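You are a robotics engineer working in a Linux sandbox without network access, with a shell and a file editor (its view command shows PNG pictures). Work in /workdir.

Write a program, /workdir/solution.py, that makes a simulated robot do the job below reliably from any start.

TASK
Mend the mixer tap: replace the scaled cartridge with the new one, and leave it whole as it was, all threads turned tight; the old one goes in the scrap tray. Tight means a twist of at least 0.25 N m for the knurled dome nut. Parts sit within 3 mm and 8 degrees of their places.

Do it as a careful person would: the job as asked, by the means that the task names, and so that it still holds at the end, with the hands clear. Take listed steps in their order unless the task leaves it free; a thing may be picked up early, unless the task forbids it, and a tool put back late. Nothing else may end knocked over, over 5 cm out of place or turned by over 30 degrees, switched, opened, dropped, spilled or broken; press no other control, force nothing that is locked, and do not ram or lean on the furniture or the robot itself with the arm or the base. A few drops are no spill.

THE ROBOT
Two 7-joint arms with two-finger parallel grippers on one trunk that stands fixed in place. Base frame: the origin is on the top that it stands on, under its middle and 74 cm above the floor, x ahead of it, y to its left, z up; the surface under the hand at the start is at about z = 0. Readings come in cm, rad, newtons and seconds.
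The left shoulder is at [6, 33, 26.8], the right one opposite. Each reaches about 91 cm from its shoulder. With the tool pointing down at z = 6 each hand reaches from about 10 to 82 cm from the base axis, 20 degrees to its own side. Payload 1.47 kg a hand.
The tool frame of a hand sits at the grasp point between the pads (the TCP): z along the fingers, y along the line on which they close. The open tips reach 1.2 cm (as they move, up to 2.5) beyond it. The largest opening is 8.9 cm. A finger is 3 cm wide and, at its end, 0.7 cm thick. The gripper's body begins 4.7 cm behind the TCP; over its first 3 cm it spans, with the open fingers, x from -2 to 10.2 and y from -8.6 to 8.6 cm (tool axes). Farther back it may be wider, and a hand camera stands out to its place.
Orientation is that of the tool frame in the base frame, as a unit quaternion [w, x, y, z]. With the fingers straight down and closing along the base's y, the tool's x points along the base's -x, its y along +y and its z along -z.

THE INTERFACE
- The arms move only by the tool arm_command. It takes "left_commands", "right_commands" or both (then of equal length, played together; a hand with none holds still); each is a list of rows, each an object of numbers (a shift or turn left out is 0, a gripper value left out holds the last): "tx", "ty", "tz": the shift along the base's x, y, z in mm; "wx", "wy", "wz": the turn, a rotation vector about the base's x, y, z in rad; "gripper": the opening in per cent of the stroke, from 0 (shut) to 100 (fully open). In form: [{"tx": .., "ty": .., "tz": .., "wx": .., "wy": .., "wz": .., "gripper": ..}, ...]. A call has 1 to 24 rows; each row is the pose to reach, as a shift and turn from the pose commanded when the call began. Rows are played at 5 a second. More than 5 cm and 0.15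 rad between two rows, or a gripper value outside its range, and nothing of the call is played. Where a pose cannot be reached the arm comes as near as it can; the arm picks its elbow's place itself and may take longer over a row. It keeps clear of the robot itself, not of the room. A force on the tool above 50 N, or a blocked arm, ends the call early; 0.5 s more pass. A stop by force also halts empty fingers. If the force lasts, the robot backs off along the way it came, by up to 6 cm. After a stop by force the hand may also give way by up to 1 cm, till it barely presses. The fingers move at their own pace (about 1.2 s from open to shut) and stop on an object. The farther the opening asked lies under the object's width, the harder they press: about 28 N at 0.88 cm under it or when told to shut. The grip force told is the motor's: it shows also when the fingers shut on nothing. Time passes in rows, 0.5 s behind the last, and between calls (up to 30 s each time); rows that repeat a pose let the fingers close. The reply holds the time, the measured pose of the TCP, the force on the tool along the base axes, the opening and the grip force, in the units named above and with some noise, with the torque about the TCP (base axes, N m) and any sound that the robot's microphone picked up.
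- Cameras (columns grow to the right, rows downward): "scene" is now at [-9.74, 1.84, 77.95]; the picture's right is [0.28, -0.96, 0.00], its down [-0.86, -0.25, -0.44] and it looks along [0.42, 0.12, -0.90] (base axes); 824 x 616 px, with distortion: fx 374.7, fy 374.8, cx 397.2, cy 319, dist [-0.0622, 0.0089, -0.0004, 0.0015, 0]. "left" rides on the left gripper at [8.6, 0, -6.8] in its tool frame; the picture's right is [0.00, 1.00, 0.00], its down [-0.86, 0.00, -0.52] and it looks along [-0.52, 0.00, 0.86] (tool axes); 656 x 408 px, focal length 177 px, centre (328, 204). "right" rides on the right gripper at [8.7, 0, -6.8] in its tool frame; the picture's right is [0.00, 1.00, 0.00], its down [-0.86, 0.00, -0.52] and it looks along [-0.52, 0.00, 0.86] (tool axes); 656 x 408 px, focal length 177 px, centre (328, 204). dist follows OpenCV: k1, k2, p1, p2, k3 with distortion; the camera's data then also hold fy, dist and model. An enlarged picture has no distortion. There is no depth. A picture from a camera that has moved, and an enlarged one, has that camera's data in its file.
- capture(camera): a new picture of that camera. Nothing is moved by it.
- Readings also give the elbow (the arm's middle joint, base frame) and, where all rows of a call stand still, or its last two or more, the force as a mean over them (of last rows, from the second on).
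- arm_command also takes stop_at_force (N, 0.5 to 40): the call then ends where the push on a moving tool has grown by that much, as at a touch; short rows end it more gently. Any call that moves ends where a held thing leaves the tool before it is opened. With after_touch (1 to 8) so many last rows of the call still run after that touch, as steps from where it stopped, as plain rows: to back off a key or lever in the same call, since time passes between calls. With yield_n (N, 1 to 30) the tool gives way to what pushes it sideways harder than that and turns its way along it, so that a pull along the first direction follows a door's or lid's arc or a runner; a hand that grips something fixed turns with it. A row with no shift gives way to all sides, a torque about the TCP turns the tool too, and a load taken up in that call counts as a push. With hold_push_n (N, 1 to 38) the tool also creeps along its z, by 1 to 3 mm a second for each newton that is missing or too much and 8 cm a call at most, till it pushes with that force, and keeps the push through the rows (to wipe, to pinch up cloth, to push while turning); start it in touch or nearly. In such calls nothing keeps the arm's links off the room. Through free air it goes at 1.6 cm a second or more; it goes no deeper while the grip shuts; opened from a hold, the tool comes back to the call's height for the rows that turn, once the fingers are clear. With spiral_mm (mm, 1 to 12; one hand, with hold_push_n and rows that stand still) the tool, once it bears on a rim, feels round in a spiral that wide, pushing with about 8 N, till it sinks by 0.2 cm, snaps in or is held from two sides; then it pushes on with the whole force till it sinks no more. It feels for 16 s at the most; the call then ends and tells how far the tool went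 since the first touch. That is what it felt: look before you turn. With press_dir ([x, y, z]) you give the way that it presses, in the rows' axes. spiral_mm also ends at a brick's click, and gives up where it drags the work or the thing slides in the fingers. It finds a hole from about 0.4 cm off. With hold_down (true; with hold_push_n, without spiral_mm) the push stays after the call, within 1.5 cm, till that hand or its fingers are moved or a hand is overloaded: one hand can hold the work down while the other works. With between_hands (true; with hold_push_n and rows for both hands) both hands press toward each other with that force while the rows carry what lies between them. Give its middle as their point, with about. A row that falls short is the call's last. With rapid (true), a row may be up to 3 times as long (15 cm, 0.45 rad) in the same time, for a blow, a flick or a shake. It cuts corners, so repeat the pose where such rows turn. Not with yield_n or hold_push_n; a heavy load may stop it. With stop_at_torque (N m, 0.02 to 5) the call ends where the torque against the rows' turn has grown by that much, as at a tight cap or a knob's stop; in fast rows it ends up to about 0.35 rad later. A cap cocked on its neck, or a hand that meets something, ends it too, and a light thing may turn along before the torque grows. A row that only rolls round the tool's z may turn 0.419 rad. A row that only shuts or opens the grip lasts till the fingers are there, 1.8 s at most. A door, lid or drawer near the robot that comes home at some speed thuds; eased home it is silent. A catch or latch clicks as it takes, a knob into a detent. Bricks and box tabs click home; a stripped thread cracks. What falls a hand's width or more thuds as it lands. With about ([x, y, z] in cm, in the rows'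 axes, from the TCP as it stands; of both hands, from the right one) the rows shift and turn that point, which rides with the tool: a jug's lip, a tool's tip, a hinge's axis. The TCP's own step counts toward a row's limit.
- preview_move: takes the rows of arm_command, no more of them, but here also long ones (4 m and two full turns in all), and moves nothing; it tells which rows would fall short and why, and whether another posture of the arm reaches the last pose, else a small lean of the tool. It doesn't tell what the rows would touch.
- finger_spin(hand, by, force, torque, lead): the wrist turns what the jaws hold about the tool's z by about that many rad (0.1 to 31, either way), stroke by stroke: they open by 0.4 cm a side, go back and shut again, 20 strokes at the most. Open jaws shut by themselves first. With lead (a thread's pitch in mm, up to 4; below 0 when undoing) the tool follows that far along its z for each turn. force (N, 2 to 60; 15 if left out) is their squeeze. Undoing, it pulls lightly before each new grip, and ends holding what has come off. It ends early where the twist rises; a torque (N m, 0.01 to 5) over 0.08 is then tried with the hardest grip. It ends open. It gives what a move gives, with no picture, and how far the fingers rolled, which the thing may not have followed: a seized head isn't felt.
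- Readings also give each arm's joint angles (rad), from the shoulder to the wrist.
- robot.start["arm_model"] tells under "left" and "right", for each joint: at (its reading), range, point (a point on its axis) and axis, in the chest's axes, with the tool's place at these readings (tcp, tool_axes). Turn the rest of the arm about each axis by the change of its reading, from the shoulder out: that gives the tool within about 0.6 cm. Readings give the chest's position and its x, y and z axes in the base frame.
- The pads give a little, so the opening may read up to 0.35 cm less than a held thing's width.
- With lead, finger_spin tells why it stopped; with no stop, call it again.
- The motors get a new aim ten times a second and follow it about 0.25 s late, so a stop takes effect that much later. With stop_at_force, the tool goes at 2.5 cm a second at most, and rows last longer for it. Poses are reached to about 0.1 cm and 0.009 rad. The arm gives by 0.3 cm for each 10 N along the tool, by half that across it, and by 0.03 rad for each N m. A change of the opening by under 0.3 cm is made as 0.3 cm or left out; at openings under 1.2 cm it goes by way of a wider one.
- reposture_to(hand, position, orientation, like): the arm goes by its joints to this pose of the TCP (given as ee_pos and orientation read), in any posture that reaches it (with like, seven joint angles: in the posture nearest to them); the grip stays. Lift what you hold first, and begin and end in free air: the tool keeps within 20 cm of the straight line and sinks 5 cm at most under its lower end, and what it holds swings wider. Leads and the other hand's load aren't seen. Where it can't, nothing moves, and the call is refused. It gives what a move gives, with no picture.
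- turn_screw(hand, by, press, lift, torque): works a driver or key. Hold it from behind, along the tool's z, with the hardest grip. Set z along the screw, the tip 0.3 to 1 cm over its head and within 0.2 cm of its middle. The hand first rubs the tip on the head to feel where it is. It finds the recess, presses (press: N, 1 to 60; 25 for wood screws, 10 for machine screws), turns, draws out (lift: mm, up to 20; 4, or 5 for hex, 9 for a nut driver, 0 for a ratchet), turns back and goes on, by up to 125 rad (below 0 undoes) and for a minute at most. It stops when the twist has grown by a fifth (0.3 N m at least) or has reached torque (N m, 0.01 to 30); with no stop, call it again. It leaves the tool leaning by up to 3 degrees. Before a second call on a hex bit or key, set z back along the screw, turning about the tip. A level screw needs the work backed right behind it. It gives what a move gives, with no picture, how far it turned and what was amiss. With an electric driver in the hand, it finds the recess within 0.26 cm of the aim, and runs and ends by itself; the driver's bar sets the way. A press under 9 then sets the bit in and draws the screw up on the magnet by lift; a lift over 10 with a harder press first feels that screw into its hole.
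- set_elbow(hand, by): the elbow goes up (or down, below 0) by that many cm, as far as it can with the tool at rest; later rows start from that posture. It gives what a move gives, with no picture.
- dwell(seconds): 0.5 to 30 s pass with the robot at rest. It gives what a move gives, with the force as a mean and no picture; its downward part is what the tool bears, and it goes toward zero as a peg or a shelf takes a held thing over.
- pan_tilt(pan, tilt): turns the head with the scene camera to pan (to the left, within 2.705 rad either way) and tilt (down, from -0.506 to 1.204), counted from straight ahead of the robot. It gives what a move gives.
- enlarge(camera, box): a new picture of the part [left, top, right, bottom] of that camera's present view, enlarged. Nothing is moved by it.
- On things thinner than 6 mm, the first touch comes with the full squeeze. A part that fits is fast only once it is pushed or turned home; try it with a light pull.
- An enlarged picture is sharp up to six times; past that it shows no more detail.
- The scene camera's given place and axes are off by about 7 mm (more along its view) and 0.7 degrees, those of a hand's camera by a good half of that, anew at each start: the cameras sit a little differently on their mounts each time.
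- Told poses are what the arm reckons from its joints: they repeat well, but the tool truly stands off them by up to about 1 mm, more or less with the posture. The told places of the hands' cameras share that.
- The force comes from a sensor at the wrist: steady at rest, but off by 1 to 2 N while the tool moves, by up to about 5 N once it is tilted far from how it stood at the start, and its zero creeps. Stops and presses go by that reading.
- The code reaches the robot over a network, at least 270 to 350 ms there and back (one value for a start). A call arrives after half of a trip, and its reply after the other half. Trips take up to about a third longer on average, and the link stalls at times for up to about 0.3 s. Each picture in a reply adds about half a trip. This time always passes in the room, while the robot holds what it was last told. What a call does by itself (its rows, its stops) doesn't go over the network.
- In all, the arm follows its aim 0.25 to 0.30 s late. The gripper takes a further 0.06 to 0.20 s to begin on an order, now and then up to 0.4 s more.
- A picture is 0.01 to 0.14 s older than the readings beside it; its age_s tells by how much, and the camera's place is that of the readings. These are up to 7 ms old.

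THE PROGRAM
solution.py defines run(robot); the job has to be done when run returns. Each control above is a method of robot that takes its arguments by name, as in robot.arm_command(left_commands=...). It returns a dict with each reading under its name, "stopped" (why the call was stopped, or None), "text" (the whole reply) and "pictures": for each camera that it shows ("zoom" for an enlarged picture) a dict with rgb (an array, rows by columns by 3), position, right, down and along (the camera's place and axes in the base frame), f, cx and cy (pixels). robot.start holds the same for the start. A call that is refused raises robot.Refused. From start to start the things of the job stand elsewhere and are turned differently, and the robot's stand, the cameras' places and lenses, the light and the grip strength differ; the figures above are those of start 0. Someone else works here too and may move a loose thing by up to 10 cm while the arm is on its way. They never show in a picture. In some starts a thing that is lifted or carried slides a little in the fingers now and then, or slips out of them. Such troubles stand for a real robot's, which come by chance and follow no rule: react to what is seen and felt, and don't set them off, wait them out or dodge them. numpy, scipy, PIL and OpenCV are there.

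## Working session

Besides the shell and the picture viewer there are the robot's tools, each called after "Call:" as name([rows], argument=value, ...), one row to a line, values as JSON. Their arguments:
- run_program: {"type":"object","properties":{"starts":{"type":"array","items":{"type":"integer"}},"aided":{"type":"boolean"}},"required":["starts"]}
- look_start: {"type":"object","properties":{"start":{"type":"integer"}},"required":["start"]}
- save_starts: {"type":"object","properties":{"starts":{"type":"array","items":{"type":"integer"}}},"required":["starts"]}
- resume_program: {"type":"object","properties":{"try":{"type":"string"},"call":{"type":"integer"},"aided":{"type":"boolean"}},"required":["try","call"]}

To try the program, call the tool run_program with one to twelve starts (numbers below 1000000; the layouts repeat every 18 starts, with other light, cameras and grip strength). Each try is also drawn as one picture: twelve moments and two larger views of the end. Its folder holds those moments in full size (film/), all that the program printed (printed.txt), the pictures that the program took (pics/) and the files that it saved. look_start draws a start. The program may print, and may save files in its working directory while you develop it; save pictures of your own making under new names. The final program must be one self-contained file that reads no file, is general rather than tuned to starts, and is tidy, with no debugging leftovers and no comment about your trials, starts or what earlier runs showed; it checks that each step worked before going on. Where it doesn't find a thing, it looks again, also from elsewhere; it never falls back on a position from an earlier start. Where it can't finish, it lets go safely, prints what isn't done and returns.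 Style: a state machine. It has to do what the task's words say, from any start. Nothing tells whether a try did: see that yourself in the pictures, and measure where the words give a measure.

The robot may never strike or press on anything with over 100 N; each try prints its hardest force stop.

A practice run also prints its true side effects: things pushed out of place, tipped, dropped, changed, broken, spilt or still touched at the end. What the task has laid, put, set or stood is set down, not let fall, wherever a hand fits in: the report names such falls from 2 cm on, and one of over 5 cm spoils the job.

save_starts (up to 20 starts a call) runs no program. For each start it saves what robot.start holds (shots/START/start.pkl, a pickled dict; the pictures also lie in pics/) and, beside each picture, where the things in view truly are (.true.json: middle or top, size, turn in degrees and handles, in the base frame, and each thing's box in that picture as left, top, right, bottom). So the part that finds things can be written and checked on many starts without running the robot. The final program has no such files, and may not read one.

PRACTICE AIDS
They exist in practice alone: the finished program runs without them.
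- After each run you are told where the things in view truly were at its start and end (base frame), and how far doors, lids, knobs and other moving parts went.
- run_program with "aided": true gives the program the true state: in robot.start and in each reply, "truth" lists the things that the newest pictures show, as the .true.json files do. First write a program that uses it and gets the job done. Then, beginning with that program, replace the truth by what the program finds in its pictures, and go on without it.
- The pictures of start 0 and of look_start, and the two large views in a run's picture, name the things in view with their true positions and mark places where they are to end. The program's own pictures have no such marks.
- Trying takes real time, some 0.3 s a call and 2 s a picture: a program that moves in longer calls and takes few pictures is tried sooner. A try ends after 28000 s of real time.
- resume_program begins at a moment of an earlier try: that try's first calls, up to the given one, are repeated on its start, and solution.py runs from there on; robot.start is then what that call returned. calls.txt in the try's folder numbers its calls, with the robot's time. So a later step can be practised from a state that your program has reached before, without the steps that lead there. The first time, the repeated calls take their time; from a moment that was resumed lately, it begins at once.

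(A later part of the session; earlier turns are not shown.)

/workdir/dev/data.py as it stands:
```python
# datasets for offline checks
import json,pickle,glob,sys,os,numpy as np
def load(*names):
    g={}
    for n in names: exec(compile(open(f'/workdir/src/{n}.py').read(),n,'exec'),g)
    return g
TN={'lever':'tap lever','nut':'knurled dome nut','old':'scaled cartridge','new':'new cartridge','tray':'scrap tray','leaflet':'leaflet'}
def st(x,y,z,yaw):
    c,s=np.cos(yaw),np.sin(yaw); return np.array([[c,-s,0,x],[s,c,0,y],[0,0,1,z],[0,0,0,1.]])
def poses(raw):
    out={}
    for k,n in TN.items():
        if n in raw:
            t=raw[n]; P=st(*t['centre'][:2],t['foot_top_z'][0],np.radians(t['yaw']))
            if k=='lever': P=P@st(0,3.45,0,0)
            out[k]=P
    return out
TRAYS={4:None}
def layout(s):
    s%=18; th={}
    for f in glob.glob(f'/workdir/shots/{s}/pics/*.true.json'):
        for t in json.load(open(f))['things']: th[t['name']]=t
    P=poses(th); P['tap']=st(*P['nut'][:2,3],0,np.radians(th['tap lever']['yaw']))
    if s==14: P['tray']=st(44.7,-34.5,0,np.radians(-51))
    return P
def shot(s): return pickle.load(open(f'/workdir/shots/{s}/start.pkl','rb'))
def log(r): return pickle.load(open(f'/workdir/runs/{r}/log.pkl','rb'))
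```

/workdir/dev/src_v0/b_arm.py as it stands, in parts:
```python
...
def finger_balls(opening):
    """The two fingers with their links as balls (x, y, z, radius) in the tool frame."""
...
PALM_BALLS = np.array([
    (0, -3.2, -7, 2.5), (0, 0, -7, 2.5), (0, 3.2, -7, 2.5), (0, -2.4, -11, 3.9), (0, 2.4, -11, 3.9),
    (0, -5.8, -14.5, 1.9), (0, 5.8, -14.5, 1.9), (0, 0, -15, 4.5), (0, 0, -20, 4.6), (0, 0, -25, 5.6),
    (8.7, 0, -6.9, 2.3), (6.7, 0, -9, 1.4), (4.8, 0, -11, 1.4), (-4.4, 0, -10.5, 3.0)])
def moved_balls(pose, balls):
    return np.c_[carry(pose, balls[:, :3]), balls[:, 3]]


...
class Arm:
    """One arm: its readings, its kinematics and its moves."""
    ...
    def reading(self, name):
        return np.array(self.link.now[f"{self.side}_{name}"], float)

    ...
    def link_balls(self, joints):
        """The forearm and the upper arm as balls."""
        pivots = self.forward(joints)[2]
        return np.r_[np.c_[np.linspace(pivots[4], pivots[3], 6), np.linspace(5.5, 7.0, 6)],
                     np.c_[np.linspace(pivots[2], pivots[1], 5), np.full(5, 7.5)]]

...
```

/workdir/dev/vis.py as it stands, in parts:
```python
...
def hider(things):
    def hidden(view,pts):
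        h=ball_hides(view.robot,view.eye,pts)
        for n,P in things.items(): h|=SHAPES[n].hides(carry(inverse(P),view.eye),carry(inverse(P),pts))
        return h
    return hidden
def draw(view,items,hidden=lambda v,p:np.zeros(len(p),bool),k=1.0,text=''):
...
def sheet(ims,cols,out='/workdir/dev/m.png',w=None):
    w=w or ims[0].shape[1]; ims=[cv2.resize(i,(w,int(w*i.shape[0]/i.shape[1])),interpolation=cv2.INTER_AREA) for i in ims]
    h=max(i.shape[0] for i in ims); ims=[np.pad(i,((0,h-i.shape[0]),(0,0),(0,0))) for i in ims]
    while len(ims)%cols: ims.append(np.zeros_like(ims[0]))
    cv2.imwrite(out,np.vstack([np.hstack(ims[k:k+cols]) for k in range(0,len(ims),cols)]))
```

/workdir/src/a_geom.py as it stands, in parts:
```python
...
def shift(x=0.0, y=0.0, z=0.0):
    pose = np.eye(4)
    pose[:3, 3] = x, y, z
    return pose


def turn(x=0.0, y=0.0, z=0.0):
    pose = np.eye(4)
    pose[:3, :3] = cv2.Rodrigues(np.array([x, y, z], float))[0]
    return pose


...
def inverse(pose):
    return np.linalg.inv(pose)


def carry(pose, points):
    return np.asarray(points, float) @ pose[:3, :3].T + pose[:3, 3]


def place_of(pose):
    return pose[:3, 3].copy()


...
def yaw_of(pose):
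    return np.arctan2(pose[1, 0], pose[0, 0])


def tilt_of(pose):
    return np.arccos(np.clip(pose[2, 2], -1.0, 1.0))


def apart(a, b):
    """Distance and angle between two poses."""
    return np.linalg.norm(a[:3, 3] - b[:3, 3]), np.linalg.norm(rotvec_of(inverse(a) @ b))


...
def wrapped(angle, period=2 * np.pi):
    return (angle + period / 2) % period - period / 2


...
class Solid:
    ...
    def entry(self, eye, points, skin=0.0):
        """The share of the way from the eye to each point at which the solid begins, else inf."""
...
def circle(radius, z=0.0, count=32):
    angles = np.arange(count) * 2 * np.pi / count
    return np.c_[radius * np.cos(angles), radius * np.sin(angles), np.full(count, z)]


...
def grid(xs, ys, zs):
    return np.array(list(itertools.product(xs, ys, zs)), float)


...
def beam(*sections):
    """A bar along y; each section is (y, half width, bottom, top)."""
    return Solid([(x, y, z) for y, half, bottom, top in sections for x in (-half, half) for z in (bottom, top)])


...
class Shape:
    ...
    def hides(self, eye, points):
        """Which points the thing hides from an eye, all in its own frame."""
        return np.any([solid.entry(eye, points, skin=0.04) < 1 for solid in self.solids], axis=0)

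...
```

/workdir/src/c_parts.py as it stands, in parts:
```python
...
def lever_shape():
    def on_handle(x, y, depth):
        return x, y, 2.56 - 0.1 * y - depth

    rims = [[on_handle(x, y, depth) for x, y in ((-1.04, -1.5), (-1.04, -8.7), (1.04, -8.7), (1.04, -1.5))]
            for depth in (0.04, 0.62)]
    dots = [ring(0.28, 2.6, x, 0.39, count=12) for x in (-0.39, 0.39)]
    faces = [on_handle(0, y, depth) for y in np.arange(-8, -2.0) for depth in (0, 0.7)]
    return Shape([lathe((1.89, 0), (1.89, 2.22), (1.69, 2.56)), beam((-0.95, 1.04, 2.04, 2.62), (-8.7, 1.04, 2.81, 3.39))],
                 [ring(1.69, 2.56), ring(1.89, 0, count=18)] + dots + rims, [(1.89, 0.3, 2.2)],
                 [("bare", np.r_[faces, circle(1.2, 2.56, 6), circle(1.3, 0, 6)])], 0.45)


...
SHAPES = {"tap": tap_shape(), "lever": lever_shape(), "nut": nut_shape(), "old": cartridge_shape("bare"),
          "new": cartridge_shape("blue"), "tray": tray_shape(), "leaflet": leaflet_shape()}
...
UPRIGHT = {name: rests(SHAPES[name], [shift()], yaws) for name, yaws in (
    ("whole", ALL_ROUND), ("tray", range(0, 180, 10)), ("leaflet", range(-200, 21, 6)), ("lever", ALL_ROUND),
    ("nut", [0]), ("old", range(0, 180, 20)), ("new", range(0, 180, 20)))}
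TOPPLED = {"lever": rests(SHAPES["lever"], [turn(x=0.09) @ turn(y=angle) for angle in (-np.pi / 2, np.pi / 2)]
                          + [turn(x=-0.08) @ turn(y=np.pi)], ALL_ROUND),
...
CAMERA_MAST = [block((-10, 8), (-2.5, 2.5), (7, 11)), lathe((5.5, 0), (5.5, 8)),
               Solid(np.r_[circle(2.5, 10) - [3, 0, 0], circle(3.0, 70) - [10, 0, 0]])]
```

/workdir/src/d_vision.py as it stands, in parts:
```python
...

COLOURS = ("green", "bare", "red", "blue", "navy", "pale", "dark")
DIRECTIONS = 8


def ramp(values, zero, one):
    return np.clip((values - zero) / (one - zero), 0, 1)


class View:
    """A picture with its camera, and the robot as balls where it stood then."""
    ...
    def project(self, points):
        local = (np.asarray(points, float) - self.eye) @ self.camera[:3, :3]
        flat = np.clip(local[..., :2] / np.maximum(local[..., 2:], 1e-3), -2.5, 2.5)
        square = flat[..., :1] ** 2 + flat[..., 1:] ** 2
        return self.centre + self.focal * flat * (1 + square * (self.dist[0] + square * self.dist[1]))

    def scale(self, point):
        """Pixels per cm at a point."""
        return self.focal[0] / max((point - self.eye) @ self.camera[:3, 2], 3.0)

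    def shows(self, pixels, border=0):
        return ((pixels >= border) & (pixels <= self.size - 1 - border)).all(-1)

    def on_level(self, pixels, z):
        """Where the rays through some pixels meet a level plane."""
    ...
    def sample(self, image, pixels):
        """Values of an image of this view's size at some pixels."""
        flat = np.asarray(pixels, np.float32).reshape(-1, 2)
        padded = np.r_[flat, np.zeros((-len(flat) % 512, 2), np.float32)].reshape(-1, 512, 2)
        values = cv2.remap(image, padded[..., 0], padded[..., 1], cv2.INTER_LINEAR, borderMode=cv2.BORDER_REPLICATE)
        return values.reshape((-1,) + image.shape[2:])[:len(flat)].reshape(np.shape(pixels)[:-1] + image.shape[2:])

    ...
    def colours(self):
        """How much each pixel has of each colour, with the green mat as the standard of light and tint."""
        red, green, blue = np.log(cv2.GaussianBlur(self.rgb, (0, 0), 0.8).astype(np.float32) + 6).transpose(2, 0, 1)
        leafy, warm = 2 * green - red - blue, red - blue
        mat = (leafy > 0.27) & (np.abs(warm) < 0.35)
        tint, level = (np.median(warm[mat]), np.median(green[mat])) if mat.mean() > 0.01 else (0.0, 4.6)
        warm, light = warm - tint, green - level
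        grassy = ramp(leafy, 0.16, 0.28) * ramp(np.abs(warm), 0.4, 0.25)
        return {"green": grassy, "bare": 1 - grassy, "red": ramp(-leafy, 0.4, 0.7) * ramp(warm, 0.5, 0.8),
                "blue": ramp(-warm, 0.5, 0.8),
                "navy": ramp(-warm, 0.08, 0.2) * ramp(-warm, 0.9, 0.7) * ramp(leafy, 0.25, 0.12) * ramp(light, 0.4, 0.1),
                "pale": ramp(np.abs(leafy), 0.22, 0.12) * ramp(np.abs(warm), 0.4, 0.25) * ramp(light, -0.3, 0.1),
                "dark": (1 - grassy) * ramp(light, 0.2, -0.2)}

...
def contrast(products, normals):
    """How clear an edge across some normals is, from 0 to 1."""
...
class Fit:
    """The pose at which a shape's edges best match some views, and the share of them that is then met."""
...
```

View /workdir/dev/m.png

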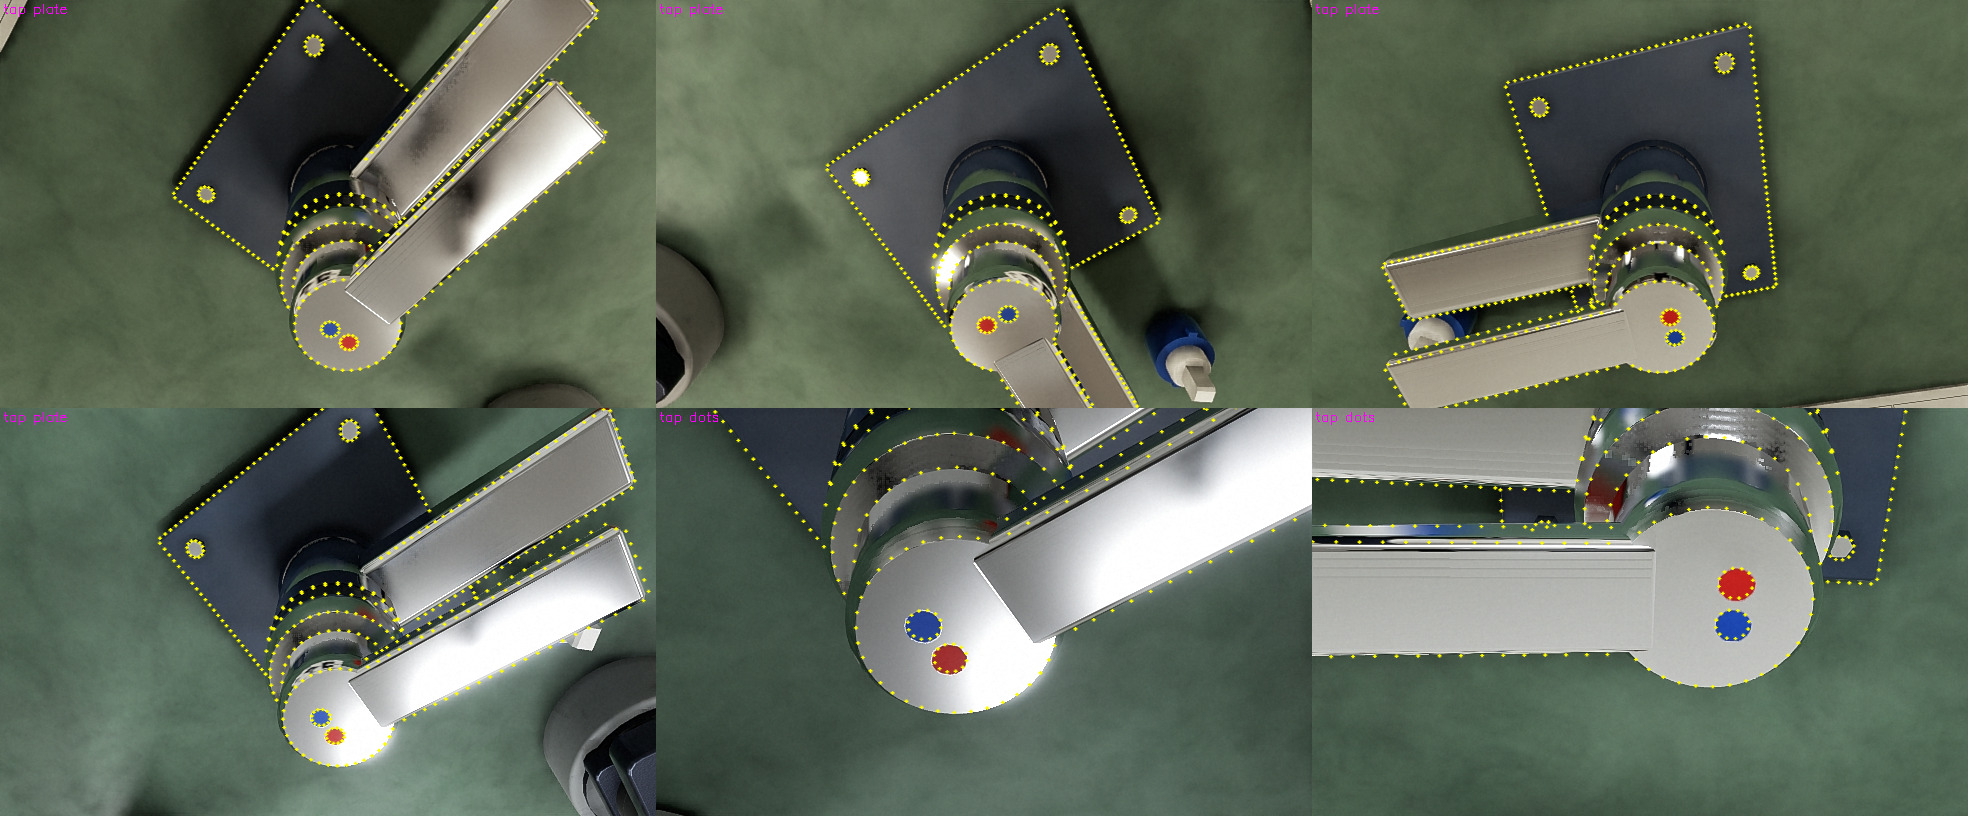

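```bash
cd /workdir; python - <<'E'
s=open('src/c_parts.py').read()
s=s.replace("for depth in (0.04, 0.62)]","for depth in (0.08, 0.65)]")
s=s.replace("beam((-0.95, 1.04, 2.04, 2.62), (-8.7, 1.04, 2.81, 3.39))","beam((-0.95, 1.04, 2.0, 2.58), (-8.7, 1.04, 2.78, 3.35))")
s=s.replace("turn(x=0.09) @ turn(y=angle)","turn(x=0.098) @ turn(y=angle)")
open('src/c_parts.py','w').write(s)
s=open('src/d_vision.py').read()
s=s.replace('''COLOURS = ("green", "bare", "red", "blue", "navy", "pale", "dark")
DIRECTIONS = 8
''','''DIRECTIONS = 8
''')
s=s.replace('''        return {"green": grassy, "bare": 1 - grassy, "red": ramp(-leafy, 0.4, 0.7) * ramp(warm, 0.5, 0.8),
                "blue": ramp(-warm, 0.5, 0.8),
                "navy": ramp(-warm, 0.08, 0.2) * ramp(-warm, 0.9, 0.7) * ramp(leafy, 0.25, 0.12) * ramp(light, 0.4, 0.1),
''','''        ruddy = ramp(-leafy, 0.4, 0.7) * ramp(warm, 0.5, 0.8)
        navy = ramp(-warm, 0.08, 0.2) * ramp(-warm, 0.9, 0.7) * ramp(leafy, 0.25, 0.12) * ramp(light, 0.4, 0.1)
        ground = np.minimum(grassy + ruddy + navy, 1)
        return {"green": grassy, "red": ruddy, "navy": navy, "ground": ground, "bare": 1 - ground,
                "blue": ramp(-warm, 0.5, 0.8),
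''')
s+='''

class Search:
    """Tries a shape at many places and turns in one view, by its colours and edges."""

    def __init__(self, view, hidden):
        self.view = view
        columns, rows = np.meshgrid(*(np.arange(1.5, size, 4) for size in view.size))
        covered = hidden(view, view.on_level(np.c_[columns.ravel(), rows.ravel()], 1.5)).reshape(rows.shape)
        self.open = cv2.resize(1 - covered.astype(np.float32), tuple(view.size))
        self.open[[0, -1]] = self.open[:, [0, -1]] = 0
        self.colours = {colour: share * self.open for colour, share in view.colours.items()}
        angles = np.arange(DIRECTIONS) * np.pi / DIRECTIONS
        self.edges = np.float32([contrast(view.gradients, normal) for normal in np.c_[np.cos(angles), np.sin(angles)]])

    def guesses(self, shape, rests, places, step, count):
        """The most likely poses of a shape on some places that lie a step apart, the best first."""
        colour, span = shape.spots[0][0], 0.5 * shape.radius
        probes = grid(*[np.linspace(-span, span, 5)] * 2, [min(0.5 * shape.middle[2], 2.0)])
        votes = self.view.sample(self.colours[colour], self.view.project(places[:, None] + probes)).mean(1)
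        found = []
        for _ in range(count):
            if not len(votes) or votes.max() < 0.08:
                break
            distances = np.linalg.norm(places - places[votes.argmax()], axis=1)
            found += self.best_in(shape, rests, places[distances < 0.6 * shape.radius + 1.0], step)
            votes[distances < 0.6 * shape.radius + 0.5] = 0
        return sorted(found, key=lambda guess: -guess[0])

    def best_in(self, shape, rests, places, step):
        view, centre = self.view, places.mean(0)
        width = 2 * int(np.clip(round(0.6 * step * view.scale(centre + shape.middle * [0, 0, 1])), 1, 30)) + 1
        edges = np.array([cv2.dilate(each, np.ones((width, width), np.uint8)) * self.open for each in self.edges])
        found = []
        for rest in rests:
            pose = shift(*centre) @ rest
            scores = self.scores(shape, pose, places - centre, edges)
            found.append((scores.max(), shift(*places[scores.argmax()]) @ rest))
        found.sort(key=lambda guess: -guess[0])
        kinds = {}
        for score, pose in found:
            kinds.setdefault(round(tilt_of(pose)), (score, pose))
        return list(kinds.values())

    def scores(self, shape, pose, shifts, edges):
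        """How well the picture agrees with a shape at a pose and at some shifts from it, from 0 to 1."""
        view = self.view

        def mean(images, points, layers=0):
            columns, rows = np.clip(view.project(shifts[:, None] + points) + 0.5, 0, view.size - 1).astype(int).T
            return images[layers, rows, columns].sum(0) / np.maximum(self.open[rows, columns].sum(0), 0.6 * len(points))

        eye = carry(inverse(pose), view.eye)
        points, tangents = shape.edges(eye)
        if len(points) < 8:
            return np.zeros(len(shifts))
        chosen = np.linspace(0, len(points) - 1, min(len(points), 70)).astype(int)
        points = carry(pose, points[chosen])
        normals = view.normals(points, tangents[chosen] @ pose[:3, :3].T)
        layers = np.round(np.arctan2(normals[:, 1], normals[:, 0]) / np.pi * DIRECTIONS).astype(int) % DIRECTIONS
        spots = [(colour, carry(pose, each[~shape.hides(eye, each)])) for colour, each in shape.spots]
        if all(colour != "green" for colour, _ in spots):
            spots.append(("ground", self.around(shape, pose)))
        shares = np.array([mean(self.colours[colour][None], each) for colour, each in spots if len(each)])
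        return mean(edges, points, layers[:, None]) * np.sqrt(shares.mean(0) * (0.2 + 0.8 * shares.min(0)))

    def around(self, shape, pose):
        """Points on the ground that are seen just outside a shape."""
        pixels = self.view.project(carry(pose, shape.corners))
        outward = circle(1.0, count=14)[:, :2]
        rim = pixels[(pixels @ outward.T).argmax(0)] + 0.8 * self.view.scale(place_of(pose)) * outward
        return self.view.on_level(rim, 0.0)


class Mat:
    """A map of where the table's green mat has been seen."""

    CELL, LOW, HIGH = 0.5, np.array([-20.0, -95.0]), np.array([100.0, 95.0])

    def __init__(self):
        xs, ys = (np.arange(low, high, self.CELL) for low, high in zip(self.LOW, self.HIGH))
        self.points = grid(xs, ys, [0]).reshape(len(xs), len(ys), 3)
        self.seen = np.zeros(self.points.shape[:2], bool)
        self.depth = np.zeros(self.seen.shape)
        bearings = np.radians(np.arange(-45, 46, 15))
        self.ahead = np.c_[np.cos(bearings), np.sin(bearings), 0 * bearings]
        self.limits = np.zeros(len(bearings))

    def add(self, view):
        pixels = view.project(self.points)
        green = (view.sample(view.colours["green"], pixels) > 0.9) & view.shows(pixels, 3)
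        self.seen |= ndimage.binary_opening(green, iterations=4)
        labels, count = ndimage.label(self.seen)
        if count:
            table = labels == 1 + np.argmax(np.bincount(labels.ravel())[1:])
            self.limits = (self.points[table] @ self.ahead.T).max(0)
            hull = cv2.convexHull(np.argwhere(table)[:, ::-1].astype(np.int32))
            inside = cv2.fillConvexPoly(np.zeros(table.shape, np.uint8), hull, 1)
            self.depth = ndimage.distance_transform_edt(np.pad(inside, 1))[1:-1, 1:-1] * self.CELL

    def room_ahead(self, points):
        """How far points lie before the mat's far edge, where a wall may stand."""
        return (self.limits - points @ self.ahead.T).min(1)

    def margin(self, points):
        """How far points lie inside the mat's edge."""
        cells = np.clip(np.round((points[..., :2] - self.LOW) / self.CELL), 0, np.array(self.depth.shape) - 1).astype(int)
        return self.depth[cells[..., 0], cells[..., 1]]

    def places(self, step, centre=(0, 0), radius=np.inf):
        """Points on the mat, a step apart."""
        every = max(1, round(step / self.CELL))
        points = self.points[::every, ::every][self.depth[::every, ::every] > 0]
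        return points[np.linalg.norm(points[:, :2] - np.asarray(centre)[:2], axis=1) < radius]
'''
open('src/d_vision.py','w').write(s)
E
cd dev; cat > s1.py <<'E'
from vis import *
import time
class L: pass
def robot_balls(now,model):
    l=L(); l.now=model; arms=[Arm(l,s) for s in ('left','right')]; l.now=now; B=[]
    for a in arms:
        B+=[a.link_balls(a.reading('joint angles')),moved_balls(a.pose,np.r_[PALM_BALLS,finger_balls(a.opening)]),np.c_[np.linspace(a.shoulder*[1,1,0],a.shoulder,6),np.linspace(6.3,7.5,6)]]
    return np.vstack(B)
def mkview(pic,B,C=np.eye(4)):
    v=View(pic,C); v.robot=B[np.linalg.norm(B[:,:3]-v.eye,axis=1)>B[:,3]+1.5]; return v
def hider2(things):
    h=hider(things)
    return lambda v,p: h(v,p)|np.any([s.entry(v.eye,p)<1 for s in CAMERA_MAST],0)
if __name__=='__main__':
  ims=[]
  for s in map(int,sys.argv[1:]):
    d=shot(s); lay=layout(s); lay['whole']=lay['tap']; B=robot_balls(d,d); V={c:mkview(p,B) for c,p in d['pictures'].items()}; mat=Mat()
    for v in V.values(): mat.add(v)
    known={}
    for n,step in (('leaflet',2),('whole',1),('tray',1),('new',.5)):
        out=[]; sh=SHAPES[n]; h=hider2(known); t0=time.time(); best=(0,None)
        for c,v in V.items():
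            S=Search(v,h); G=S.guesses(sh,UPRIGHT[n],mat.places(step),step,4); o=[]
            for sc,P in G[:3]:
                f=Fit(sh,[v],P,np.array([step,step,.3,0,0,.1]),h)
                e=np.linalg.norm(f.pose[:2,3]-lay[n][:2,3]) if n in lay else -1; dy=np.degrees(wrapped(yaw_of(f.pose)-yaw_of(lay[n]),np.pi if n in('tray','new') else 2*np.pi)) if n in lay else 0
                o.append(f'{sc:.2f}/{f.support:.2f}'+(f'*[{e:.1f},{dy:.0f}]' if e<3 else ''))
                if sc>best[0]: best=(sc,f.pose)
            out.append(c[0]+': '+' '.join(o))
        if best[0]>.3: known[n]=best[1]
        print(s,n,' | '.join(out),round(time.time()-t0,1))
    for c,v in V.items():
        im=draw(v,known.items(),text=str(s)); im[Search(v,hider2({})).open<.5]//=2; ims.append(im)
  sheet(ims[:12],3,w=640)
E
python s1.py 0 1 2 3 4 5 6 7 8 9 10 11 12 13 14 15 16 17
```

```text
d_vision:241: RuntimeWarning: Mean of empty slice.
numpy/_core/_methods.py:144: RuntimeWarning: invalid value encountered in scalar divide
  ret = ret.dtype.type(ret / rcount)
Traceback (most recent call last):
  File "/workdir/dev/s1.py", line 23, in <module>
    S=Search(v,h); G=S.guesses(sh,UPRIGHT[n],mat.places(step),step,4); o=[]
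                     ~~~~~~~~~^^^^^^^^^^^^^^^^^^^^^^^^^^^^^^^^^^^^^^^
  File "d_vision", line 202, in guesses
  File "d_vision", line 213, in best_in
  File "d_vision", line 241, in scores
ValueError: zero-size array to reduction operation minimum which has no identity
```

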